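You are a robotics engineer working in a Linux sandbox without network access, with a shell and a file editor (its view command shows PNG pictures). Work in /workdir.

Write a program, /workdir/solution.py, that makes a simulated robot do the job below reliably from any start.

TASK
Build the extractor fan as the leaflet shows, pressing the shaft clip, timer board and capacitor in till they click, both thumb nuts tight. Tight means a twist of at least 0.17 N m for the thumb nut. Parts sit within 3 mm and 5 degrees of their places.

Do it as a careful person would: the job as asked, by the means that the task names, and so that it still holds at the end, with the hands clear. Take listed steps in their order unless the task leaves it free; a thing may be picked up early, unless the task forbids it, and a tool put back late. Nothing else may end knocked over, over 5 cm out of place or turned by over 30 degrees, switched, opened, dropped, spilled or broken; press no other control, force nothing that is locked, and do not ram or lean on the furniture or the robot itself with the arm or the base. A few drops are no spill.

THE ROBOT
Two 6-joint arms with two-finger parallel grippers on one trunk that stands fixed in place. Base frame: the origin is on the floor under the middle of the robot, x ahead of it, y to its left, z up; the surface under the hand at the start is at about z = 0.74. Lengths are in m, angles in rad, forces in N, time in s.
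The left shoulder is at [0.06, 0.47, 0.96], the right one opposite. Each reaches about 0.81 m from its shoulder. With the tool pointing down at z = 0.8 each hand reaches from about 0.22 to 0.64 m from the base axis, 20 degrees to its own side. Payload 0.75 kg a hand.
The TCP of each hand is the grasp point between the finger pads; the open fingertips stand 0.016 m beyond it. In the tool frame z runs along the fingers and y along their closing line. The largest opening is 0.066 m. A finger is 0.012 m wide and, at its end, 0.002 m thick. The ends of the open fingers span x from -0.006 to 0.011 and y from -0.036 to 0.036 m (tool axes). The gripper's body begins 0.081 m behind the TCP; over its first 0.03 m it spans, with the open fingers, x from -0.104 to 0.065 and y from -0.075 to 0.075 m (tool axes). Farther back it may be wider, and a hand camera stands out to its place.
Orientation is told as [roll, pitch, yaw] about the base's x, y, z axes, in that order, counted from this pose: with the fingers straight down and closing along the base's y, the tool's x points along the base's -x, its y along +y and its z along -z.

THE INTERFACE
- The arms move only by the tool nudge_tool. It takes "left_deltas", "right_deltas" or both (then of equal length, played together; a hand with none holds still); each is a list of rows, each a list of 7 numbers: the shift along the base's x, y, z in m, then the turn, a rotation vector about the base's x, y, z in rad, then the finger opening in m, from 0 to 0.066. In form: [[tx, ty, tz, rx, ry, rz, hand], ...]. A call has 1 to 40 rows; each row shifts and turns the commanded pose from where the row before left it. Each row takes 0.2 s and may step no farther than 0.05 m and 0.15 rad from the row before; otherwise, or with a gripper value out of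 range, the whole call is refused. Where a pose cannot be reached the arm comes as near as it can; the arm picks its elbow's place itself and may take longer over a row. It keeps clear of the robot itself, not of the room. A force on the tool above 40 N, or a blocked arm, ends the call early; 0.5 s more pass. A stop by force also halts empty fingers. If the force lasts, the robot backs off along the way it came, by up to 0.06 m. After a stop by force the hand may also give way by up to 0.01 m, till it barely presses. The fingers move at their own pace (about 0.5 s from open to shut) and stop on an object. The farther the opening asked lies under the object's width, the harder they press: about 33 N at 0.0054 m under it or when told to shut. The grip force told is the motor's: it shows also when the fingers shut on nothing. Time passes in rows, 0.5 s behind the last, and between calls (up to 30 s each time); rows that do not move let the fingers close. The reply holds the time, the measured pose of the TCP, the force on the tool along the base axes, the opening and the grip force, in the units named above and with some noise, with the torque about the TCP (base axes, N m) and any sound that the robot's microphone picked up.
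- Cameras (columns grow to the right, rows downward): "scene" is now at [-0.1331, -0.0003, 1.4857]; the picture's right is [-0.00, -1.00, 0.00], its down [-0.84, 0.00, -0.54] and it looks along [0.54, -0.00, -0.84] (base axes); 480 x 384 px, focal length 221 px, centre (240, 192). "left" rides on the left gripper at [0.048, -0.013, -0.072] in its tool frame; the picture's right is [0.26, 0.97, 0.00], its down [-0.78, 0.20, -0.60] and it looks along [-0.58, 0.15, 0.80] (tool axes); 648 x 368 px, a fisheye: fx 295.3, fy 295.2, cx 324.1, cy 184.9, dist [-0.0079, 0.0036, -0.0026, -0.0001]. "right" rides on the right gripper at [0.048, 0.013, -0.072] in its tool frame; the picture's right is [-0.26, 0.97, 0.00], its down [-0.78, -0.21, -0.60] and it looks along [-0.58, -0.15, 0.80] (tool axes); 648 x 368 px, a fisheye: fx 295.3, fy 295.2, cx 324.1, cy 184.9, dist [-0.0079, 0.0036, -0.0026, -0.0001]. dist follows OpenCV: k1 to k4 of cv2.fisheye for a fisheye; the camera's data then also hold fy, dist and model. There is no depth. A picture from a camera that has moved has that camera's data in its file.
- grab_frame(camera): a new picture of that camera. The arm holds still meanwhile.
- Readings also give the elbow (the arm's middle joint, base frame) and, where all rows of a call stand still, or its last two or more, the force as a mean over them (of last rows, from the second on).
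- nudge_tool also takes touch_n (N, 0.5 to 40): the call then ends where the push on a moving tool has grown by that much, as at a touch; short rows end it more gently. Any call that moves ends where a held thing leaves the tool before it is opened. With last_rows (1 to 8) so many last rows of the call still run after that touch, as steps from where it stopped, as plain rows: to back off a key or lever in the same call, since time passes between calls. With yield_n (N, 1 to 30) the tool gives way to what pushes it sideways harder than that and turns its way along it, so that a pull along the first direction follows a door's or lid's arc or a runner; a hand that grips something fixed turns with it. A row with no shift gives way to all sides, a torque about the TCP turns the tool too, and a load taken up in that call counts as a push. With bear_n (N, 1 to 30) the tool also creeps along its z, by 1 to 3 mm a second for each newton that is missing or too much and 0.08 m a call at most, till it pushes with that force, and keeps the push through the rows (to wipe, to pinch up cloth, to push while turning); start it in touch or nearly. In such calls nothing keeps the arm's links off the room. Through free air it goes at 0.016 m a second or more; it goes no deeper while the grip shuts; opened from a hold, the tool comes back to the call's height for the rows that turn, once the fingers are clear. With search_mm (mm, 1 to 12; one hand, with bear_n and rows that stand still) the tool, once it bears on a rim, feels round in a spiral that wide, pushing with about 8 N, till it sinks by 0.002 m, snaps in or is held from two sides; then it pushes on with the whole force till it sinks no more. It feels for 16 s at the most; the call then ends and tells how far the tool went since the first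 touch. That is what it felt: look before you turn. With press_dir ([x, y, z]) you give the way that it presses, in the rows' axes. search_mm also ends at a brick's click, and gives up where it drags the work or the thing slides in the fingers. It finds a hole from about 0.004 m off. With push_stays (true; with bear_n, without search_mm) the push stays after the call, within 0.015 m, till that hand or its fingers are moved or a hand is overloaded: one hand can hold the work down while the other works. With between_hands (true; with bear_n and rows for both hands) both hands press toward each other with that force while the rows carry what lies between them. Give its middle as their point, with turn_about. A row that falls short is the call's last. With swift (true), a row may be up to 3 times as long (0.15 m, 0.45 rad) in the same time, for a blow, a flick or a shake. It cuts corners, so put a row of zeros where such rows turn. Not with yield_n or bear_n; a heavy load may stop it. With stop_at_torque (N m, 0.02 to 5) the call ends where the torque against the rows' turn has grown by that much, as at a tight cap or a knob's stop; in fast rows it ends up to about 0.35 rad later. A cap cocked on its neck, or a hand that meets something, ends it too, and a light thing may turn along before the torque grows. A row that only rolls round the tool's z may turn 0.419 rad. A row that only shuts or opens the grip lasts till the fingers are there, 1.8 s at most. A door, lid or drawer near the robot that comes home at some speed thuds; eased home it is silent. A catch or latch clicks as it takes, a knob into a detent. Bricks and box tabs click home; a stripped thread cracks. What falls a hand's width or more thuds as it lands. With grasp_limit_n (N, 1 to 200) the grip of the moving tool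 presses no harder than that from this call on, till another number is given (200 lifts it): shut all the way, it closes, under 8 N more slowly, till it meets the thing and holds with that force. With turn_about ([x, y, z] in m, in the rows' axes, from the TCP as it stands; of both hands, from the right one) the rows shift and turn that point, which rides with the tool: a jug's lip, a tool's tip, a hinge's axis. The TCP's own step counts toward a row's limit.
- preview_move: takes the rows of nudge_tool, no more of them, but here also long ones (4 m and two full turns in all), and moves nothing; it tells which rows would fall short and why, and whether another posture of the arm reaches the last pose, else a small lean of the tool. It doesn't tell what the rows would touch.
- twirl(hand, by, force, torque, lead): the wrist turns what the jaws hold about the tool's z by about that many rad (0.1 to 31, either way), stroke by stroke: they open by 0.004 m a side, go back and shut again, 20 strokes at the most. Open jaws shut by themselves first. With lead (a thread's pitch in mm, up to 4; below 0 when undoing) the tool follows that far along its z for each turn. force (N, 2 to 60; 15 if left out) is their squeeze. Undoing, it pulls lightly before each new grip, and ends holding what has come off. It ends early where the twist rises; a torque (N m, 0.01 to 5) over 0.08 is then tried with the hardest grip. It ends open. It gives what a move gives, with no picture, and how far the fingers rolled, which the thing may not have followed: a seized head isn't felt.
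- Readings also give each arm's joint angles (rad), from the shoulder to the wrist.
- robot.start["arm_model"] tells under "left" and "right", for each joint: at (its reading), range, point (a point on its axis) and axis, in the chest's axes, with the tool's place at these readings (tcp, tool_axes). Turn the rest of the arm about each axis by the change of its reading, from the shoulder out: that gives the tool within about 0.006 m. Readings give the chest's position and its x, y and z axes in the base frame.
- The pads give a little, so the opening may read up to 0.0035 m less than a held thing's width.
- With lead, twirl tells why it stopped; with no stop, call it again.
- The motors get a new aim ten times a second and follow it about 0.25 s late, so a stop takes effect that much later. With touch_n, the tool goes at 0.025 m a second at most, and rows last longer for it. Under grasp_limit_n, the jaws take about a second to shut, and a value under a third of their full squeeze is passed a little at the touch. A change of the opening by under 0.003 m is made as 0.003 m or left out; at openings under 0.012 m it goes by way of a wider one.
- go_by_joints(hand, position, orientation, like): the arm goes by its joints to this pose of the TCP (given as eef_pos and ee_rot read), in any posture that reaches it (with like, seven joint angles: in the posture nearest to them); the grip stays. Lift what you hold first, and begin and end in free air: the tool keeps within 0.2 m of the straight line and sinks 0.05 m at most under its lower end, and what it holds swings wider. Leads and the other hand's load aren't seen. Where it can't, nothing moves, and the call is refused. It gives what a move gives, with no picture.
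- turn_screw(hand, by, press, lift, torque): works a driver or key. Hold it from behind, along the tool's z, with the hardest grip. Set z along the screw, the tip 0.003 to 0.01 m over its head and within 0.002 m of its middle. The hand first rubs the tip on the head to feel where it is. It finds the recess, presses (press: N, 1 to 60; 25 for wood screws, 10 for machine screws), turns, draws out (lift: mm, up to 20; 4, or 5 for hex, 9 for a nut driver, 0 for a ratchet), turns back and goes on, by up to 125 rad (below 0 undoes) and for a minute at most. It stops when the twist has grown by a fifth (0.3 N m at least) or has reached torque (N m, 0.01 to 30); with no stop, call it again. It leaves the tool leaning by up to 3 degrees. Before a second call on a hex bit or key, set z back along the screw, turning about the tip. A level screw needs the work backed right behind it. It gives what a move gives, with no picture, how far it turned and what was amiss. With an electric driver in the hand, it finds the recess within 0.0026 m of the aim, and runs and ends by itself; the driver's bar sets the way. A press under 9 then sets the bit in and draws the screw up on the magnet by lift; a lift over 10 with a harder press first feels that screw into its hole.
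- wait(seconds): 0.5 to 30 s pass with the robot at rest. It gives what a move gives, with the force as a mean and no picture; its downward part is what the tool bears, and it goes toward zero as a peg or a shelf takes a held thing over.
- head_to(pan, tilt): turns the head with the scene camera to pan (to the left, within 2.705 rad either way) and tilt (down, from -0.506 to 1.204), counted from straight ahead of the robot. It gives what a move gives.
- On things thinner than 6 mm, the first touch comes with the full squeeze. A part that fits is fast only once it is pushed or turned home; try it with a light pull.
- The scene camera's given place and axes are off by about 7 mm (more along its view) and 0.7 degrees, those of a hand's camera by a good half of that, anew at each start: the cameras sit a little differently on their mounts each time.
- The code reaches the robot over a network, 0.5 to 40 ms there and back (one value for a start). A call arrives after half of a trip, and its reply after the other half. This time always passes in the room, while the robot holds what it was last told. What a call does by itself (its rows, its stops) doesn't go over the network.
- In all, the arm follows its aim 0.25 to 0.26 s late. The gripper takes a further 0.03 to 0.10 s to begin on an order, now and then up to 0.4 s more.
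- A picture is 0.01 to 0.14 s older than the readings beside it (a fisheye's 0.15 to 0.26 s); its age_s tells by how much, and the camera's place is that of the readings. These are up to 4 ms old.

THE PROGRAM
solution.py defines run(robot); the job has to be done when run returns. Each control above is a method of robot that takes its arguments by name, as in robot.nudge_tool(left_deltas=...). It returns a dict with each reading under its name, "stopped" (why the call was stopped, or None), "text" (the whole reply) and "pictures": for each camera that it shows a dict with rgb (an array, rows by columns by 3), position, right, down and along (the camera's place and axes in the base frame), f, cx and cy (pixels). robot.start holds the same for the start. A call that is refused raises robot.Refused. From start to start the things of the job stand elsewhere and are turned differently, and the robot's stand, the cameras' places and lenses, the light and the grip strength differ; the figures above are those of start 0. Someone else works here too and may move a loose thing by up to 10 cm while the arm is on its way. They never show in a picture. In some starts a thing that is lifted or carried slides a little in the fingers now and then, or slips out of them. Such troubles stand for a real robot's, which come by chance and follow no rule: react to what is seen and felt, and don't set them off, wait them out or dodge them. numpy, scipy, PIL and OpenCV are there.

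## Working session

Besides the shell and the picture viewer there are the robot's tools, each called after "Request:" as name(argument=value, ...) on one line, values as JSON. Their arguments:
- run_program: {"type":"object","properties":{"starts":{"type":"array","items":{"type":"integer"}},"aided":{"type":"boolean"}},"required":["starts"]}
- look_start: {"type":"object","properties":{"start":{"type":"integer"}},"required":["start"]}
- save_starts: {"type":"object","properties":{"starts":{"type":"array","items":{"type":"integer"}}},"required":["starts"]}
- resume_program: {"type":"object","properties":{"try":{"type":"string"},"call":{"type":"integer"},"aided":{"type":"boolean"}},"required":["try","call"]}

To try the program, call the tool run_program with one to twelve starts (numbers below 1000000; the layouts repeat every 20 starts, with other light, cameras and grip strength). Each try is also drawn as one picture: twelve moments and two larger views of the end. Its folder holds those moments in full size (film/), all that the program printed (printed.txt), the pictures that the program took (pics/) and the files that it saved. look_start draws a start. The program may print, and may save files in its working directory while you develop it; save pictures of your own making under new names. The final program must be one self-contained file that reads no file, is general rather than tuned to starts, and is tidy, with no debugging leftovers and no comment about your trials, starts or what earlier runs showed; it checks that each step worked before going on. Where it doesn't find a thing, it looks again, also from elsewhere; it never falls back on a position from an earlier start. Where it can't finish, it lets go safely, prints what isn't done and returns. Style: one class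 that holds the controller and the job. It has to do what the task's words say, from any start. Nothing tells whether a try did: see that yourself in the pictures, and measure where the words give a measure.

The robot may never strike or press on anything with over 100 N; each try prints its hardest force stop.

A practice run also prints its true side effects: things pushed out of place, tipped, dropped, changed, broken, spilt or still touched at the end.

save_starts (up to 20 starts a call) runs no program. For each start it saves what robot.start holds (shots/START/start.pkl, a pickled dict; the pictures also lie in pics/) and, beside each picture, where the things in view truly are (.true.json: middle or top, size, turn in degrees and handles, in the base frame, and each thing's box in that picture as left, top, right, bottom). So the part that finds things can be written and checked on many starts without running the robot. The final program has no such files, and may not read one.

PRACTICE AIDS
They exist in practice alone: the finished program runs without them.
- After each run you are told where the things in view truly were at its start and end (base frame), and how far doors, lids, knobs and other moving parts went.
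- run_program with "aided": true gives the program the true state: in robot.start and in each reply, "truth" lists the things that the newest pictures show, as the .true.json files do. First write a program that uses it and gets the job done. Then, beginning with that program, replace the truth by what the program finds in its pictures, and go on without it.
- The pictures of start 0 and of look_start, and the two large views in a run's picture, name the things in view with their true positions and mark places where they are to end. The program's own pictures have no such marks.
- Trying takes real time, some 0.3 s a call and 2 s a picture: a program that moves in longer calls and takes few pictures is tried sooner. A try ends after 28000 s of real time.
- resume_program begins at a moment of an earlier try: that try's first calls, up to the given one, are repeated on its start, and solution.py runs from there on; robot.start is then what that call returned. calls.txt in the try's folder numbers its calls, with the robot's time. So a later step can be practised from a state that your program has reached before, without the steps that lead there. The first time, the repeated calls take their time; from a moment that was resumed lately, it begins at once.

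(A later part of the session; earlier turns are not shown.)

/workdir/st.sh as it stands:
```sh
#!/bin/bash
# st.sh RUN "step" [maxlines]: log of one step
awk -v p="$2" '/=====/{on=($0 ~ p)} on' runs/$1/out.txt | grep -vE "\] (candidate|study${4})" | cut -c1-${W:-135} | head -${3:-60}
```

Request:
run_program(starts=[15,9,12,13,14,16], aided=true)

```text
start 15: the program ran to its end; ended at 2228 s after 1243 calls; force stops 0; side effects: none; picture: runs/031_start15/film.png
truly, at the start (base frame, m): fan housing middle [0.512, 0.198, 0.782], turned -90.0 degrees; draught flap middle [0.391, -0.032, 0.781], turned -73.0 degrees; rubber motor mount middle [0.698, 0.439, 0.748], turned -79.0 degrees; fan motor middle [0.39, 0.196, 0.763], turned 177.0 degrees; blue impeller middle [0.388, 0.39, 0.75], turned 55.0 degrees; grey inlet ring middle [0.592, 0.374, 0.747], turned -84.0 degrees; round lint filter middle [0.525, -0.29, 0.747], turned -61.0 degrees; grille cover middle [0.598, -0.14, 0.76], turned -3.0 degrees; red shaft clip middle [0.536, 0.508, 0.746], turned -38.0 degrees; timer board middle [0.431, -0.02, 0.779], turned -163.0 degrees; capacitor middle [0.587, 0.006, 0.752], turned 180.0 degrees; thumb nut middle [0.354, 0.476, 0.747], turned 136.0 degrees; thumb nut middle [0.658, 0.238, 0.747], turned -111.0 degrees; small slotted holder middle [0.413, -0.025, 0.756], turned -73.0 degrees
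truly, at the end (base frame, m): fan housing middle [0.322, 0.112, 0.782], turned 34.0 degrees; grey inlet ring middle [0.311, 0.09, 0.797], turned -130.0 degrees; round lint filter middle [0.311, 0.09, 0.8], turned -13.0 degrees; grille cover middle [0.328, 0.103, 0.806], turned 34.0 degrees; thumb nut middle [0.299, 0.011, 0.819], turned 75.0 degrees; thumb nut middle [0.358, 0.194, 0.819], turned 98.0 degrees
The fan is built.

start 9: the program ran to its end; ended at 1764 s after 1030 calls; force stops 0; side effects: none; picture: runs/031_start9/film.png
truly, at the start (base frame, m): fan housing middle [0.549, 0.06, 0.782], turned -93.0 degrees; draught flap middle [0.492, -0.111, 0.781], turned -97.0 degrees; rubber motor mount middle [0.377, 0.158, 0.748], turned -21.0 degrees; fan motor middle [0.346, 0.273, 0.763], turned 63.0 degrees; blue impeller middle [0.332, 0.399, 0.75], turned -13.0 degrees; grey inlet ring middle [0.6, 0.423, 0.747], turned 115.0 degrees; round lint filter middle [0.37, -0.05, 0.747], turned 127.0 degrees; grille cover middle [0.701, -0.212, 0.76], turned 156.0 degrees; red shaft clip middle [0.536, 0.279, 0.746], turned -71.0 degrees; timer board middle [0.533, -0.116, 0.779], turned 173.0 degrees; thumb nut middle [0.348, 0.068, 0.747], turned 84.0 degrees; thumb nut middle [0.432, 0.357, 0.747], turned 178.0 degrees; small slotted holder middle [0.514, -0.114, 0.756], turned -97.0 degrees
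truly, at the end (base frame, m): fan housing middle [0.315, -0.069, 0.782], turned -91.0 degrees; grey inlet ring middle [0.305, -0.047, 0.797], turned 40.0 degrees; round lint filter middle [0.305, -0.047, 0.8], turned 98.0 degrees; grille cover middle [0.303, -0.069, 0.806], turned 89.0 degrees; timer board middle [0.268, -0.133, 0.775], turned -91.0 degrees; capacitor middle [0.328, -0.129, 0.771], turned -76.0 degrees; thumb nut middle [0.362, -0.145, 0.819], turned -74.0 degrees; thumb nut middle [0.245, 0.008, 0.819], turned 100.0 degrees
The fan is built.

start 12: the program ran to its end; ended at 1628 s after 929 calls; force stops 0; side effects: none; picture: runs/031_start12/film.png
truly, at the start (base frame, m): fan housing middle [0.374, 0.075, 0.782], turned 102.0 degrees; draught flap middle [0.365, -0.104, 0.781], turned -87.0 degrees; rubber motor mount middle [0.471, 0.27, 0.748], turned -172.0 degrees; fan motor middle [0.522, 0.168, 0.763], turned -161.0 degrees; blue impeller middle [0.355, 0.378, 0.75], turned 155.0 degrees; grey inlet ring middle [0.578, 0.362, 0.747], turned -7.0 degrees; round lint filter middle [0.338, -0.283, 0.747], turned -129.0 degrees; grille cover middle [0.51, -0.273, 0.76], turned -75.0 degrees; red shaft clip middle [0.543, -0.004, 0.746], turned -178.0 degrees; timer board middle [0.406, -0.102, 0.779], turned -177.0 degrees; capacitor middle [0.571, -0.113, 0.752], turned 86.0 degrees; thumb nut middle [0.408, 0.234, 0.747], turned -38.0 degrees; thumb nut middle [0.609, 0.159, 0.747], turned 51.0 degrees; small slotted holder middle [0.388, -0.103, 0.756], turned -87.0 degrees
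truly, at the end (base frame, m): fan housing middle [0.315, 0.05, 0.782], turned -170.0 degrees; grey inlet ring middle [0.334, 0.065, 0.797], turned -41.0 degrees; round lint filter middle [0.334, 0.065, 0.8], turned -180.0 degrees; grille cover middle [0.313, 0.061, 0.806], turned 10.0 degrees; timer board middle [0.243, 0.083, 0.775], turned -171.0 degrees; capacitor middle [0.259, 0.025, 0.771], turned -140.0 degrees; thumb nut middle [0.377, 0.133, 0.819], turned -71.0 degrees; thumb nut middle [0.25, -0.011, 0.819], turned 4.0 degrees
The fan is built.

start 13: the program ran to its end; ended at 1701 s after 981 calls; force stops 0; side effects: none; picture: runs/031_start13/film.png
truly, at the start (base frame, m): fan housing middle [0.593, 0.096, 0.782], turned -7.0 degrees; draught flap middle [0.344, -0.101, 0.781], turned -82.0 degrees; rubber motor mount middle [0.618, 0.541, 0.748], turned -59.0 degrees; fan motor middle [0.271, 0.271, 0.763], turned 174.0 degrees; blue impeller middle [0.348, 0.18, 0.75], turned -89.0 degrees; grey inlet ring middle [0.606, 0.361, 0.747], turned 68.0 degrees; round lint filter middle [0.399, -0.255, 0.747], turned -125.0 degrees; grille cover middle [0.615, -0.214, 0.76], turned 94.0 degrees; red shaft clip middle [0.475, -0.048, 0.746], turned -25.0 degrees; timer board middle [0.385, -0.095, 0.779], turned -172.0 degrees; capacitor middle [0.335, 0.082, 0.752], turned -154.0 degrees; thumb nut middle [0.555, 0.252, 0.747], turned -101.0 degrees; thumb nut middle [0.491, 0.35, 0.747], turned -21.0 degrees; small slotted holder middle [0.367, -0.098, 0.756], turned -82.0 degrees
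truly, at the end (base frame, m): fan housing middle [0.32, 0.052, 0.782], turned 14.0 degrees; grey inlet ring middle [0.301, 0.036, 0.797], turned 22.0 degrees; round lint filter middle [0.301, 0.036, 0.8], turned -96.0 degrees; grille cover middle [0.323, 0.041, 0.806], turned -166.0 degrees; timer board middle [0.394, 0.024, 0.775], turned 14.0 degrees; thumb nut middle [0.381, 0.117, 0.819], turned -127.0 degrees; thumb nut middle [0.264, -0.035, 0.819], turned -93.0 degrees
The fan is built.

start 14: the program ran to its end; ended at 1085 s after 651 calls; force stops 0; side effects: none; picture: runs/031_start14/film.png
truly, at the start (base frame, m): fan housing middle [0.418, 0.341, 0.782], turned 2.0 degrees; draught flap middle [0.55, 0.105, 0.781], turned -64.0 degrees; rubber motor mount middle [0.429, 0.166, 0.748], turned -155.0 degrees; fan motor middle [0.571, 0.331, 0.763], turned -138.0 degrees; blue impeller middle [0.319, 0.558, 0.75], turned 142.0 degrees; grey inlet ring middle [0.616, 0.455, 0.747], turned 144.0 degrees; round lint filter middle [0.39, -0.18, 0.747], turned -83.0 degrees; grille cover middle [0.565, -0.057, 0.76], turned -11.0 degrees; timer board middle [0.587, 0.124, 0.779], turned -154.0 degrees; capacitor middle [0.439, 0.083, 0.752], turned -126.0 degrees; thumb nut middle [0.481, 0.542, 0.747], turned -146.0 degrees; small slotted holder middle [0.57, 0.115, 0.756], turned -64.0 degrees
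truly, at the end (base frame, m): fan housing middle [0.301, 0.042, 0.782], turned 91.0 degrees; draught flap middle [0.249, -0.008, 0.775], turned 91.0 degrees; blue impeller middle [0.313, 0.02, 0.776], turned 67.0 degrees; grey inlet ring middle [0.312, 0.02, 0.797], turned 84.0 degrees; round lint filter middle [0.312, 0.02, 0.8], turned -68.0 degrees; grille cover middle [0.566, -0.058, 0.76], turned -11.0 degrees; red shaft clip middle [0.313, 0.02, 0.788], turned -140.0 degrees; timer board middle [0.345, 0.108, 0.775], turned 91.0 degrees; capacitor middle [0.285, 0.102, 0.771], turned -166.0 degrees; thumb nut middle [0.628, 0.241, 0.747], turned -106.0 degrees; yellow brush barrel middle [0.378, -0.842, 0.769], turned -90.0 degrees; brush battery middle [0.488, -0.859, 0.77], turned -90.0 degrees; blue brush barrel middle [0.378, -0.897, 0.769], turned -90.0 degrees
Stopped, as the hand does not get over the seat of the cover. Not done: fitting the cover, fitting the nut 1, fitting the nut 2, getting both nuts tight.

start 16: the program ran to its end; ended at 198 s after 70 calls; force stops 0; side effects: none; picture: runs/031_start16/film.png
truly, at the start (base frame, m): fan housing middle [0.354, 0.134, 0.782], turned 88.0 degrees; draught flap middle [0.433, -0.056, 0.781], turned -101.0 degrees; rubber motor mount middle [0.323, -0.045, 0.748], turned 155.0 degrees; fan motor middle [0.358, 0.362, 0.763], turned -85.0 degrees; blue impeller middle [0.345, 0.48, 0.75], turned 0.0 degrees; grey inlet ring middle [0.503, 0.365, 0.747], turned -22.0 degrees; round lint filter middle [0.468, -0.245, 0.747], turned 0.0 degrees; grille cover middle [0.609, -0.123, 0.76], turned 88.0 degrees; timer board middle [0.474, -0.064, 0.779], turned 169.0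 degrees; capacitor middle [0.503, 0.101, 0.752], turned 170.0 degrees; thumb nut middle [0.514, 0.248, 0.747], turned 5.0 degrees; thumb nut middle [0.561, 0.155, 0.747], turned 56.0 degrees; small slotted holder middle [0.456, -0.061, 0.756], turned -101.0 degrees
truly, at the end (base frame, m): fan housing middle [0.354, 0.134, 0.782], turned 88.0 degrees; draught flap middle [0.433, -0.056, 0.781], turned -101.0 degrees; rubber motor mount middle [0.323, -0.045, 0.748], turned 155.0 degrees; fan motor middle [0.358, 0.362, 0.763], turned -85.0 degrees; blue impeller middle [0.345, 0.48, 0.75], turned 0.0 degrees; grey inlet ring middle [0.503, 0.365, 0.747], turned -22.0 degrees; round lint filter middle [0.468, -0.245, 0.747], turned 0.0 degrees; grille cover middle [0.609, -0.123, 0.76], turned 88.0 degrees; timer board middle [0.474, -0.064, 0.779], turned 169.0 degrees; capacitor middle [0.503, 0.101, 0.752], turned 170.0 degrees; thumb nut middle [0.514, 0.248, 0.747], turned 5.0 degrees; thumb nut middle [0.561, 0.155, 0.747], turned 56.0 degrees
Stopped, as it can't be seen which way round the capacitor lies. Not done: finding the parts, placing the housing, fitting the mount, fitting the flap, fitting the motor, fitting the impeller, fitting the clip, fitting the board, fitting the capacitor, fitting the ring, fitting the filter, fitting the cover, fitting the nut 1, fitting the nut 2, getting both nuts tight.
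```

```bash
cd /workdir; python3 sm.py 031; W=170 ./st.sh 031_start14 "install cover" 40; grep -E "face|candidate capacitor" runs/031_start16/out.txt | cut -c1-120 | tail -30
```

```text
## 031_start12
[62] stand [315.  60.] -165.0 [] 14.15 
929 calls 1628s cpu 150.37
moun:p-1,t1,t1 flap:p-1 moto:p-1 impe:p0 clip:p-0* boar:p-1* capa:relay,p-0* ring:p-0 filt:p-0 cove:p0 nut 1:p-0,T0.3@38 nut 2:p0,T0.29@38
true  | holdy 0.2 -0.1
## 031_start13
[68] stand [315.  30.] 15.0 ['impeller', 'capacitor'] 19.7 
981 calls 1701s cpu 156.34
moun:p1,t-5,t-5,S4/0 flap:p-0 moto:p-2 impe:p0 clip:p-2* boar:p-1* capa:relay,p0* ring:p-0 filt:p-0 cove:p-0 nut 1:p0,T0.3@38 nut 2:p0,T0.35@38
true impe 2.4/0 | holdy 0.5 0.0
## 031_start14
errors {'housing': 10, 'cover': 8, 'board': 12, 'flap': 10, 'ring': 13, 'impeller': 12, 'filter': 6, 'capacitor': 8, 'mount': 8, 'clip': 10, 'nut 1': 11, 'nut 2': 13, 'motor': 11, 'holder': 11}
[60] stand [315.  30.] 90.0 [] 12.59 
[328] clip: SLID clip
[439] capacitor: LOST capacitor
[441] capacitor: found again capacitor [  2.98 -72.15  -0.2 ]
[633] cover: FAILED the hand does not get over the seat of the cover
651 calls 1085s cpu 153.71
moun:p-0,t2,t5 flap:E-3/-1,p-1 moto:p-0 impe:p0 clip:E-1/6,E-3/-6,E-2/-5,E-3/-6,p0,t2* boar:p-1* capa:relay,relay,relay,p1* ring:p-0 filt:p-0
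true  | holdy 0.3 -0.3
## 031_start15
errors {'housing': 9, 'cover': 7, 'board': 11, 'flap': 7, 'ring': 11, 'impeller': 10, 'filter': 8, 'capacitor': 8, 'mount': 13, 'clip': 13, 'nut 1': 10, 'nut 2': 10, 'motor': 9, 'holder': 9}
[65] stand [335.  90.] 30.0 ['motor'] 26.51 
[535] board: SLID board
[568] capacitor: LOST capacitor x7
[570] capacitor: found again capacitor [ 2.33  6.11 -0.48] x3
[583] capacitor: found again capacitor [12.16 20.21  0.48]
[595] capacitor: found again capacitor [ -6.84 -15.9   -0.04]
[607] capacitor: found again capacitor [ -1.65 -19.62   0.1 ] x2
[647] capacitor: !! nudge_tool stopped in row 8 (left hand): the held thing left the tool; the commanded pose is now the measured one ['stopped in 
1243 calls 2228s cpu 240.35
moun:relay,p-2,t1,t2 flap:p-0 moto:p-2 impe:p0 clip:p-2,t2* boar:E5/-1,E6/1,E6/-0,E6/0,E6/-1,p2*,peck4 capa:relay,relay,relay,relay,relay,relay,relay,relay,relay,p1* ring:p0 filt:E3/-0,p-0 cove:p0 nut 1:p0,T0.3@39 nut 2:p0,T0.31@38
true  | holdy 0.1 -0.4
## 031_start16
[69] find_parts: FAILED it can't be seen which way round the capacitor lies
70 calls 198s cpu 72.13

true  | holdy
## 031_start9
[62] stand [315. -60.] -90.0 ['filter'] 14.64  x2
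[64] place_housing: LOST filter
[66] place_housing: found again filter [-59.31 -55.34  -0.05]
[369] clip: SLID clip
[668] nut 1: !! nudge_tool stopped in row 5 (right hand): the held thing left the tool; the commanded pose is now the measured one ['stopped in
[668] nut 1: LOST nut 1 x3
[670] nut 1: found again nut 1 [ 10.85 -39.95  -0.04] x2
[674] nut 1: found again nut 1 [-0.37 -0.57 -0.1 ]
1030 calls 1764s cpu 141.58
moun:p-2,t-0,t-9,S3/1 flap:p-1,S4/1 moto:p-3 impe:p-0 clip:E-1/5,E-1/-5,E-1/-5,p-0* boar:p-0* capa:relay,p0* ring:p0 filt:p0 cove:p0 nut 1:relay,E-1/-180,E-0/-178,E-1/-179,p-2,T0.35@38 nut 2:p-1,T0.31@38
true moun 1.2/2 | holdy 0.2 -0.1
[605 1010s] ===== install cover
[605 1010s] route cover right 23 3.06 [316.18  37.97 786.35] True
[607 1015s] spot housing [ 0.47  0.12 -0.28] [-0.05  0.06  0.14] found 194 match 0.94
[609 1020s] spot cover [ 0.71 -0.22 -1.68] [-0.02  0.49  0.13] found 246 match 0.81
[613 1024s] spot cover [0.22 0.13 0.24] [0.05 0.13 0.04] found 237 match 0.81
[616 1028s] grip cover 34.5 32.4 [ 0.39 -0.72 -0.34  0.    0.   -0.  ]
[618 1030s] hold cover [ 0.1  -0.41 -0.53] [ 0.09 -0.06 -0.12] found 194 match 0.73 slid [ 0.12 -0.4  -0.57] [ 0.07 -0.05 -0.13] found 194 match 0.73
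[618 1030s] inhand cover below tcp 25.93 tilt 1 0.43 err [0.   0.   0.45] w 34.5
[620 1036s] hold cover [ 0.16 -0.42 -0.58] [ 0.06 -0.   -0.1 ] found 205 match 0.77 slid [ 0.18 -0.41 -0.63] [ 0.05  0.01 -0.11] found 205 match 0.77
[620 1036s] inhand cover below tcp 25.55 tilt 1 0.31 err [ 0.82 -0.08  0.1 ] w 34.5
[626 1043s] hold cover [ 0.17 -0.4  -0.63] [ 0.05  0.01 -0.12] found 204 match 0.77 slid [ 0.19 -0.4  -0.67] [ 0.04  0.02 -0.13] found 204 match 0.77
[626 1043s] inhand cover below tcp 25.88 tilt 0 0.27 err [0.94 0.04 0.49] w 34.5
[633 1051s] FAILED the hand does not get over the seat of the cover
[639 1063s] lower [-0.26 -0.22 21.7 ] [-4.12, -3.04, -0.82]
[640 1065s] lower [-1.67 -1.22 17.82] [-2.78, -2.52, -0.32]
[641 1066s] lower [-0.57 -0.03 15.51] [-3.39, -2.58, -0.78]
[642 1068s] lower [ 0.13  0.68 15.09] [0.27, 0.35, -0.14]
[643 1069s] lower [-0.88  0.   13.  ] [0.67, 0.3, -0.35]
[644 1071s] lower [-0.18  0.18 11.  ] [-3.66, -2.83, -0.3]
[645 1072s] lower [-0.79 -0.21  8.1 ] [1.64, 1.11, -1.08]
[646 1074s] lower [-1.31 -1.2   3.52] [-2.25, -2.04, -0.54]
[647 1075s] lower [-0.11 -0.11  1.7 ] [-3.16, -3.12, 0.0]
[648 1076s] lower [-0.01  0.3   1.39] [-0.65, -0.72, 4.07]
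[651 1085s] cpu 153.71
[60 132s] candidate capacitor [502.  97.] 0.81 [0.95, 0.85]
[60 132s] candidate capacitor [481. 100.] 0.63 [0.89, 0.82]
[60 132s] candidate capacitor [556. 151.] 0.55 [0.3, 0.22]
[60 132s] candidate capacitor [511. 244.] 0.52 [0.29, 0.22]
[60 132s] candidate capacitor [523.  94.] 0.48 [0.95, 0.85]
[60 132s] candidate capacitor [745. 199.] 0.46 [0.45, 0.48]
[60 132s] candidate capacitor [352. 361.] 0.43 [0.49, 0.35]
[60 132s] face capacitor -1 -0.26 0.49
[63 172s] face capacitor -1 -0.26 0.49
[63 172s] face capacitor -1 -0.02 0.5
[65 179s] face capacitor -1 -0.26 0.49
[65 179s] face capacitor -1 -0.02 0.5
[67 187s] face capacitor -1 -0.26 0.49
[67 187s] face capacitor -1 -0.02 0.5
[69 192s] face capacitor -1 -0.26 0.49
[69 192s] face capacitor -1 -0.02 0.5
```

```bash
cd /workdir && ls && wc -l src/*.py && cat build.py && cat dev/hooks.py dev/full.py
```

```text
a.txt
b.txt
build.py
cal12.pkl
cal16.pkl
cal17.pkl
cams1.pkl
cams2.pkl
core.py
dev
ds.py
dv.py
ed.py
hfit.py
lay.py
layouts.pkl
lib0.py
pfit.py
pics
plan_check.txt
r0.txt
rl.py
runs
shots
show.py
sm.py
solution.py
src
src_old1
st.sh
start0
t1.py
t10.py
t11.py
t12.py
t13.py
t14.py
t15.py
t16.py
t17.py
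t18.py
t19.py
t2.py
t20.py
t21.py
t22.py
t23.py
t24.py
t25.py
t26.py
t27.py
t28.py
t29.py
t3.py
t30.py
t31.py
t32.py
t33.py
t33b.py
t34.py
t35.py
t36.py
t4.py
t40.py
t41.py
t42.py
t43.py
t44.py
t45.py
t46.py
t47.py
t48.py
t49.py
t5.py
t50.py
t51.py
t52.py
t53.py
t54.py
t6.py
t7.py
t8.py
t9.py
trk0.py
truth.py
tv.py
vis0.py
  230 src/a_geom.py
  172 src/b_shapes.py
  183 src/c_fit.py
  142 src/cc_parts.py
  277 src/d_robot.py
  199 src/dd_survey.py
  164 src/de_plan.py
  220 src/e_handle.py
  268 src/f_job.py
 1855 total
"""python3 build.py [dev/eX.py [runs/RUN/stateN.pkl]]"""
import sys,glob,re,base64,zlib
src=''.join(open(f).read() for f in sorted(glob.glob('src/*.py'))).replace('#INIT\n','')
open('core.py','w').write(src)
if len(sys.argv)>1:
    src=src+open('dev/hooks.py').read()+open(sys.argv[1]).read()
    src+='\nSTATE=%r\n'%(base64.b64encode(zlib.compress(open(sys.argv[2],'rb').read())) if len(sys.argv)>2 else None)
open('solution.py','w').write(src); compile(src,'solution.py','exec')

import pickle, time, traceback
np.set_printoptions(precision=2,suppress=True,linewidth=220)
NAMES={'fan housing':'housing','draught flap':'flap','rubber motor mount':'mount','fan motor':'motor','blue impeller':'impeller','grey inlet ring':'ring','round lint filter':'filter','grille cover':'cover','red shaft clip':'clip','timer board':'board','capacitor':'capacitor','thumb nut':'nut','small slotted holder':'holder','leaflet':'leaflet'}
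class Dev(FanBuilder):
    def __init__(self,robot):
        self.f=open('out.txt','w'); self.n=0; self.views=[]; self.truth=robot.start.get('truth',[]); self.t0=time.process_time()
        super().__init__(robot)
    def log(self,*a): print('[%d %.0fs]'%(self.n,self.reading['t']),*[round(float(x),2) if isinstance(x,(float,np.floating)) else x for x in a],file=self.f,flush=True)
    def call(self,control,**k):
        r=super().call(control,**k); self.n+=1
        if control=='grab_frame': self.pic={a:b for a,b in r['pictures'][k['camera']].items() if a!='rgb'}
        if r.get('truth'): self.truth=r['truth']
        if control!='grab_frame':
            odd=[l for l in r['text'].split('\n') if l and not l.startswith(('t:','left_','right_','chest','head','left joints','right joints'))]
            if odd or r['stopped']: self.log('  !!',control,r['stopped'],odd)
        return r
    def look(self,hand,*a,**k):
        v=super().look(hand,*a,**k); v['n']=self.n; v['pic']=self.pic; v['read']={a:b for a,b in self.reading.items() if a.startswith(hand)}
        import copy
        self.views.append({**{a:b for a,b in v.items() if a not in('features','fingers','rgb','tints','shown')},'jpg':cv2.imencode('.png',v['rgb'])[1],'truth':self.truth,'where':copy.deepcopy(self.where),'held':copy.deepcopy(self.held),'fitted':list(self.fitted)})
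        return v
    def tr(self,name):
        return [(np.array(t['centre'])*1000,t['yaw'],t['tilt']) for t in self.truth if NAMES.get(t['name'])==name]
    def true_place(self,name,i=0):
        c,yaw,tilt=self.tr(name)[i]; yaw=np.radians(yaw)
        if name=='housing': return flat(c[0],c[1],yaw)@pose((0,-11.5,0))
        return flat(c[0],c[1],yaw,750. if name in('flap','board') else TABLE)
    def save(self):
        self.log('cpu',time.process_time()-self.t0)
        pickle.dump(dict(views=self.views,zero=self.zero,merr=self.mount_error,mount=self.mount,lag=self.lag,chain=self.chain),open('views.pkl','wb'))
    def state(self,name):
        pickle.dump({k:v for k,v in self.__dict__.items() if k not in('robot','f','views','reading','persist')}|{'reading':{a:b for a,b in self.reading.items() if a not in('pictures','truth')}},open(name,'wb'))
def _note(self,*w):
    out=[]
    for x in w:
        if isinstance(x,dict): out+=[x['change'][:3],np.degrees(x['change'][3:]),'found %.0f match %.2f'%(x['found'],x['match'])]; self.views[-1].setdefault('fits',[]).append((w[1],x['place']))
        else: out.append(x)
    self.log(*out)
Dev.note=_note
def calib(b,h):
    H=b.where['housing']; c=H[:3,3]; az=bearing(h,c)
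    for dh,lean,back,z in ((0,0.1,40,170),(0.9,0.0,20,140),(-0.9,0.0,20,140),(0,0.5,110,130),(0.7,0.45,90,150),(-0.7,0.45,90,150),(1.9,0,10,140),(-1.9,0,10,140)):
        hd=az+dh; T0=tool_at(c+[0,0,z]-back*np.array([np.cos(hd),np.sin(hd),0]),hd,lean); T=within_reach(h,T0)
        if not np.isfinite(strain(h,T[None])[0]) or (norm(T-T0)>60 and abs(dh)>1): continue
        b.travel(h,T); v=b.look(h); n=sum(s['hand']==h for s in b.sightings)
        ok=b.sight_housing(v,(10,10,6,3,3,3) if n<3 else (3,3,3,1,1,1),3000 if n<3 else 600)
        if not ok: b.log('sight failed',dh,lean)
    b.log(h,b.zero[h]*1000,b.mount_error[h][:3],b.mount_error[h][3:]*1000,b.where['housing'][:2,3],norm(b.calibrate(),axis=1))
def take_truth(b):
    for n in NAMES.values():
        for i,(c,yaw,tilt) in enumerate(b.tr(n)):
            if n=='leaflet': continue
            T=b.true_place(n,i)
            if n=='capacitor': T=T@pose((0,0,12.5),(0,np.pi/2,0))@pose((0,0,-27))
            if n=='board': T=T@pose((-5.5,0,0),(0,0.02,0))
            k=n
            if n=='nut': k='nut 1' if 'nut 1' not in b.where or norm(b.where['nut 1'][:2,3]-T[:2,3])<5 else 'nut 2'
            b.where.setdefault(k,T)
def aided_start(b):
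    take_truth(b)
    for h in HANDS: b.park(h)
    for h in HANDS:
        for y in(100,400):
            b.travel(h,tool_at((380,y if h=='left' else -y,1020),0,0.2)); b.look(h); take_truth(b)
        b.park(h)
    b.log(sorted(b.where))
def run(robot):
    if STATE:
        import base64,zlib
        b=Dev.__new__(Dev); d=pickle.loads(zlib.decompress(base64.b64decode(STATE)))
        b.__dict__.update(d); b.robot=robot; b.f=open('out.txt','w'); b.views=[]; b.reading={**d.get('reading',{}),**robot.start}; b.t0=time.process_time()
        if 'left_eef_pos' not in b.reading: b.reading.update(robot.wait(seconds=0.5)); b.n+=1
    else: b=Dev(robot)
    try: experiment(b)
    except Exception: b.log(traceback.format_exc()); print('EXC',traceback.format_exc()[-300:])
    b.save()
def true_rel(b,n):
    if b.tr(kind_of(n)) and b.tr('housing'):
        for c,yaw,tilt in b.tr(kind_of(n)): b.log('TRUE',n,apply(inv(b.true_place('housing')),c),round(yaw-b.tr('housing')[0][1]),tilt,'H',b.tr('housing')[0][:2])
MID={'housing':(0,11.5,42),'flap':(0,0,31),'mount':(0,0,8.6),'motor':(0,0,23),'impeller':(0,0,10.5),'ring':(0,0,7),'filter':(0,0,7),'cover':(0,0,20.4),'clip':(0,0,6),'board':(5.6,0,29),'capacitor':(0,0,27),'nut':(0,0,7)}
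def _check(self,hand,view):
    FanBuilder.check_hold(self,hand,view)
    view=self.views[-1]; n,hold=self.held[hand]; P=view['tool']@hold; c=apply(P,MID[kind_of(n)]); T=self.tr(kind_of(n))
    if T:
        t=min(T,key=lambda t:norm(t[0]-c)); e=c-t[0]
        if n!='housing' and self.tr('housing') and norm(c[:2]-self.where['housing'][:2,3])<130:
            F=dict(self.views[-1].get('fits',[])); e[:2]-=(apply(self.where['housing'],MID['housing'])-self.tr('housing')[0][0])[:2]
        else: e[:2]=0
        self.log('inhand',n,'below tcp',view['tool'][2,3]-t[0][2],'tilt',t[2],np.degrees(tilt_of(P)),'err',e,'w',self.width(hand))
Dev.check_hold=_check
def experiment(b):
    """whole job with truth logging where available"""
    persist=b.persist
    def p(step,*a):
        b.log('=====',step.__name__,*a); b.state(f'state{b.n}.pkl')
        try: persist(step,*a)
        except b.Failed as e: b.log('FAILED',e); raise
        if a: true_rel(b,a[0])
        if a and a[0]=='filter':
            for n in ('mount','flap','motor','impeller','clip','board','capacitor','ring'): true_rel(b,n)
        if step.__name__=='find_parts' and b.truth:
            T={}
            for v in b.views:
                b.truth=v['truth']
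                for n in b.where:
                    if b.tr(kind_of(n)): T[n]=min([(round(norm(apply(b.where[n],footprint(n).mean(0))[:2]-c[:2]))) for c,_,_ in b.tr(kind_of(n))]+[T.get(n,999)])
            b.log('errors',T)
    b.persist=p
    b.build()
```

```bash
cd /workdir && cat src/f_job.py
```

```text
    # ------------------------------------------------------------ the job

    def place_housing(self):
        """Brings the housing to where the hands get at all its seats."""
        for _ in range(3):
            stand, in_way = self.choose_stand()
            if stand is self.where["housing"]:
                return
            for name in in_way:
                self.put_aside(name, stand, SHAPES["housing"]["solids"])
            self.set_down(self.bring("housing", stand, False), stand)
            self.housing_moves += 1
            for hand in HANDS:
                self.study_housing(hand, SIDES[:5])
            if not any(s["stand"] == self.housing_moves for s in self.sightings):
                raise self.Lost("housing")
            self.weed_sightings()
            if np.isfinite(self.judge_stand(self.where["housing"])[0]):
                return
        raise self.Failed("the housing could not be brought within reach")

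    def preview_seat(self, hand, grip):
        """Measures the housing from where the hand will be with the cover, which then hides it."""
        tool = self.options(hand, "cover", self.seat("cover"), self.maps("cover"), [grip], 8.0)[1][0]
        if not self.spot_housing(self.look_from(hand, within_reach(hand, raised(tool, 45))), (4, 4, 1, 0.3, 0.3, 2)):
            raise self.Lost("housing")

    def insert(self, hand, name):
        """Lowers the held part into its seat, feeling round if it lands on the edge; gives the tool's pose there."""
        point, entry, inside, _ = SEATS[name]
        turn = inv(self.seat(name)) @ self.posed(hand, self.seat(name))

        def target(height, shift=np.zeros(3)):
            return pose(shift + (0, 0, height)) @ self.seat(name) @ turn @ inv(self.held[hand][1])

        def align(sigma, shift):
            view = self.look(hand)
            self.check_hold(hand, view)
            if name != "cover" and not self.spot_housing(view, sigma):
                raise self.Lost("housing")
            self.settle(hand, target(entry + 12, shift), 1.0, 2)
            self.settle(hand, target(entry + 4, shift), 0.4, 5, self.held[hand][1][:3, 3])

        self.travel(hand, within_reach(hand, target(max(entry + 24, 76 - point[2]))))
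        align((4, 4, 1, 0.3, 0.3, 2), PECKS[0])
        self.clicked = False
        for shift in PECKS:
            align((1, 1, 0.5, 0.2, 0.2, 0.5), shift)
            if norm((self.tool(hand) - target(0, shift))[:2, 3]) > 3:
                raise self.Failed(f"the hand does not get over the seat of the {name}")
            gap = self.lower(hand, target(-2, shift)) - 2
            if gap > inside - 0.5:
                gap = self.bear(hand, target(0, shift), 10)
            self.note("inserted", name, shift, gap)
            if gap < inside or self.clicked:
                return target(0, shift)
            self.move(hand, target(entry + 8, shift), 2)
        raise self.Failed(f"the {name} does not go into its seat")

    def level_mount(self, hand, tool):
        """Presses the mount down all round, by taking its wall on the far side and on the near side again."""
        across = 2 * (self.seat("mount")[:3, 3] - apply(tool, (2, 0, TIP))) @ tool[:3, 1] * tool[:3, 1]
        for side in (pose(across) @ tool, tool):
            self.settle(hand, raised(side, 18), 0.6, 4)
            self.move(hand, raised(side, 3.5), 4)
            self.settle(hand, raised(side, 3.5), 0.8, 2)
            self.grip(hand, 0, HANDLING["mount"][2])
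            gap = self.bear(hand, side, SEATS["mount"][3])
            self.note("tamped", "mount", gap, self.width(hand))
            self.let_go(hand)

    def tamp(self, name):
        """Presses on a part with the fingertips till it clicks."""
        ways, maps = tampers(name), self.maps(name)
        costs = [self.options(hand, "housing", self.where["housing"], maps, ways, 0.0, 12.0)[0] for hand in HANDS]
        if not np.isfinite(np.min(costs)):
            raise self.Failed(f"no hand gets at the {name} to press it in")
        side, way = divmod(np.argmin(costs), len(ways))
        hand, tool = HANDS[side], ways[way][0]
        view = self.look_from(hand, within_reach(hand, raised(self.where["housing"] @ tool, max(30, 105 - tool[2, 3]))))
        if not self.spot_housing(view, (3, 3, 1, 0.3, 0.3, 2)):
            raise self.Lost("housing")
        tool = self.where["housing"] @ tool
        self.grip(hand, 0, 200)
        self.settle(hand, raised(tool, 9), 0.5)
        self.lower(hand, raised(tool, -2), 4, 3)
        gap = self.bear(hand, tool, 31)
        self.note("tamped", name, gap, self.clicked)
        self.let_go(hand)

    def is_seated(self, hand, name):
        """Looks at a part that has been let go, from elsewhere too if need be; tells whether it is in its seat."""
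        self.grip(hand, OPEN)
        place, height = self.where[name], SEATS[name][1] if name in CLICKING else 4
        for turn in (None, 0.0, 1.2, -1.2):
            tool = None if turn is None else self.vantage(hand, place[:3, 3], turn, 0, 170)
            view = self.look(hand) if tool is None else self.look_from(hand, tool)
            self.spot_housing(view, (2, 2, 1, 0.3, 0.3, 1))
            if self.spot(view, name, (1.5, 1.5, 1, 1.5, 1.5, 1.5), 0.3):
                error = inv(self.seat(name)) @ self.where[name]
                self.note("seated", name, error[:3, 3], np.degrees(tilt_of(error)))
                if norm(error[:2, 3]) < 4 and -4 < error[2, 3] < height and tilt_of(error) < 0.12:
                    return True
        return False

    def put_in(self, name):
        """Fetches a part, puts it into its seat and presses on it; gives the hand that did it."""
        hand = next((h for h in HANDS if self.held[h]), None) or self.bring(name, self.seat(name), True)
        tool = self.insert(hand, name)
        gap = self.bear(hand, tool, SEATS[name][3])
        if gap > 2.5 and name not in ("mount", *NUTS):
            gap = self.bear(hand, tool, 26)
        self.note("pressed", name, gap, self.clicked)
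        self.release(hand)
        self.fitted.append(name)
        if name == "mount":
            self.level_mount(hand, tool)
        return hand

    def install(self, name):
        """Fits a part, and fits it anew if it does not sit right or does not click when it should."""
        for _ in range(3):
            hand = nearest_hand(self.where[name][:3, 3]) if name in self.fitted else self.put_in(name)
            done = self.is_seated(hand, name)
            if name in CLICKING:
                for _ in range(2):
                    if done and not self.clicked:
                        self.tamp(name)
                done = self.clicked
            if done:
                return
            self.note("NOT SEATED", name)
            if not self.turned.get(name):
                self.fitted.remove(name)
            if name in MARKS:
                self.orient([], name)
        raise self.Failed(f"the {name} does not click" if name in CLICKING else f"the {name} is not in its seat")

    def brace(self, name):
        """Lets one hand hold the fan by the other stud; gives the hand that is to turn this nut."""
        costs, maps = self.nut_work(name, self.where["housing"][None])[0], self.maps(*NUTS)
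        tools = self.where["housing"] @ braces(name)
        costs += [0 if headroom(maps[2], apply(tool, HAND_SKIN)) > 12 else np.inf for tool in tools]
        if not np.isfinite(costs.min()):
            raise self.Failed(f"the hands don't get at {name} together")
        side, way = divmod(costs.argmin(), len(tools))
        hand = HANDS[1 - side]
        if not self.spot_housing(self.look_from(hand, within_reach(hand, raised(tools[way], 30))), (4, 4, 3, 0.3, 0.3, 2)):
            raise self.Lost("housing")
        tool = self.where["housing"] @ braces(name)[way]
        self.opening[hand] = 38.0
        self.settle(hand, raised(tool, 15), 0.8, 4)
        self.settle(hand, tool, 0.8, 4)
        self.grip(hand, 0, 200)
        self.note("brace", hand, costs.min(), lean_of(tool), self.width(hand), self.tool(hand)[:3, 3] - tool[:3, 3])
        self.press(hand, self.tool(hand), 9)
        return OTHER[hand]

    def roll(self, hand, point, start, end, learn=False):
        """Rolls the upright tool about a point from one spin to another; tells whether nothing stopped it."""
        spins = np.linspace(start, end, 2 + int(abs(end - start) / 0.14))[1:]
        return self.drive(hand, self.course(hand, [upright(hand, point, spin) for spin in spins]), learn=learn)

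    def sight_nut(self, hand, name):
        """Looks at the cover from above a nut; gives the point at which the tool takes the nut."""
        point = apply(self.where["housing"], SEATS[name][0])
        inward = self.where["housing"][:2, 3] - point[:2]
        spin = np.clip(wrap(np.arctan2(inward[1], inward[0]) - bearing(hand, point)), -STROKE, STROKE)
        self.opening[hand] = OPEN
        self.travel(hand, upright(hand, point + 55 * UP, spin))
        if not self.spot_housing(self.look(hand), (4, 4, 3, 0.3, 0.3, 1.5)):
            raise self.Lost("housing")
        self.opening[hand] = 38.0
        self.roll(hand, point + 45 * UP, spin, STROKE + 0.5, True)
        return apply(self.where["housing"], SEATS[name][0]) + 14.5 * UP

    def stroke(self, hand, name, point, idle):
        """Turns a nut till the wrist is at its end, or is drawn aside; tells whether the nut held the fingers back."""
        spin, twists, peak = STROKE, self.twists[name], 0.0
        while spin > 0.01 - STROKE:
            step = min(0.15 if max(twists) > 0.13 else 0.3 if self.turned[name] > 32 else 1.1, spin + STROKE)
            if not self.roll(hand, point, spin, spin - step):
                return True
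            spin, self.turned[name] = spin - step, self.turned[name] + step
            twists.append(self.reading[hand + "_torque"][2] - idle)
            peak, drift = max(peak, twists[-1]), norm((self.tool(hand)[:3, 3] - point)[:2])
            self.note("turn", name, self.turned[name], spin, twists[-1], self.width(hand), self.tool(hand)[:3, 3] - point, self.reading[OTHER[hand] + "_mean force"])
            if peak > TIGHT or peak > max(twists[-1] + 0.06, 0.16) or drift > (3.5 if peak > 0.16 else 5):
                break
        return peak > 0.16

    def is_tight(self, name):
        """Whether a nut has taken the full twist once, or nearly that three times."""
        return max(self.twists[name]) > TIGHT or sum(twist > SNUG for twist in self.twists[name]) > 2

    def screw(self, hand, name):
        """Turns a nut, stroke by stroke, till it is tight or the fingers keep slipping."""
        point = middle = self.sight_nut(hand, name)
        self.roll(hand, point + 18 * UP, STROKE + 0.5, STROKE)
        idle, slips = np.mean([self.call("wait", seconds=0.5)[hand + "_torque"][2] for _ in range(8)]), 0
        while self.turned[name] < 70 and slips < 4:
            self.settle(hand, upright(hand, middle, STROKE), 0.6, 4)
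            if self.grip(hand, 0, 200) < 19:
                self.note("slipped", self.width(hand))
                return
            if self.stroke(hand, name, point, idle):
                slips += 1
            else:
                middle = np.r_[(apply(self.tool(hand), (0, 0, 8)) + middle)[:2] / 2, point[2]]
            if self.is_tight(name):
                return
            self.grip(hand, 38)
            self.roll(hand, middle, wrap(heading_of(self.tool(hand)) - bearing(hand, point)), STROKE, True)

    def fasten(self, name):
        """Puts a thumb nut on its stud and screws it tight while the other hand holds the fan."""
        for _ in range(4):
            self.install(name)
            hand = self.brace(name)
            try:
                self.screw(hand, name)
            finally:
                for each in (hand, OTHER[hand]):
                    self.let_go(each, 14)
                self.where[name] = self.seat(name)
            self.note("tightened", name, np.array(self.twists[name][-4:]), max(self.twists[name]))
            if self.is_tight(name):
                return

    def check_nuts(self):
        for name in NUTS:
            if not self.is_tight(name):
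                raise self.Failed(f"{name} took a twist of only {max(self.twists[name]):.2f} N m")

    def persist(self, step, *arguments):
        """Does a step; looks for whatever goes astray in it and tries again."""
        for _ in range(8):
            try:
                return step(*arguments)
            except self.Lost as lost:
                self.note("LOST", lost.args[0])
                self.find_again(lost.args[0])
        raise self.Failed("things keep going astray")

    def withdraw(self):
        """Puts down what is still held and takes both hands away."""
        for hand in HANDS:
            try:
                if self.held[hand]:
                    self.put_back(hand)
                self.park(hand)
            except self.Failed as reason:
                print(f"The {hand} hand could not withdraw: {reason}")

    def build(self):
        steps = [("finding the parts", self.find_parts), ("placing the housing", self.place_housing),
                 *[(f"fitting the {name}", self.fasten if name in NUTS else self.install, name) for name in SEATS],
                 ("getting both nuts tight", self.check_nuts)]
        for number, (_, *step) in enumerate(steps):
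            try:
                self.persist(*step)
            except self.Failed as reason:
                print(f"Stopped, as {reason}. Not done: {', '.join(label for label, *_ in steps[number:])}.")
                break
        else:
            print("The fan is built.")
        self.withdraw()
```

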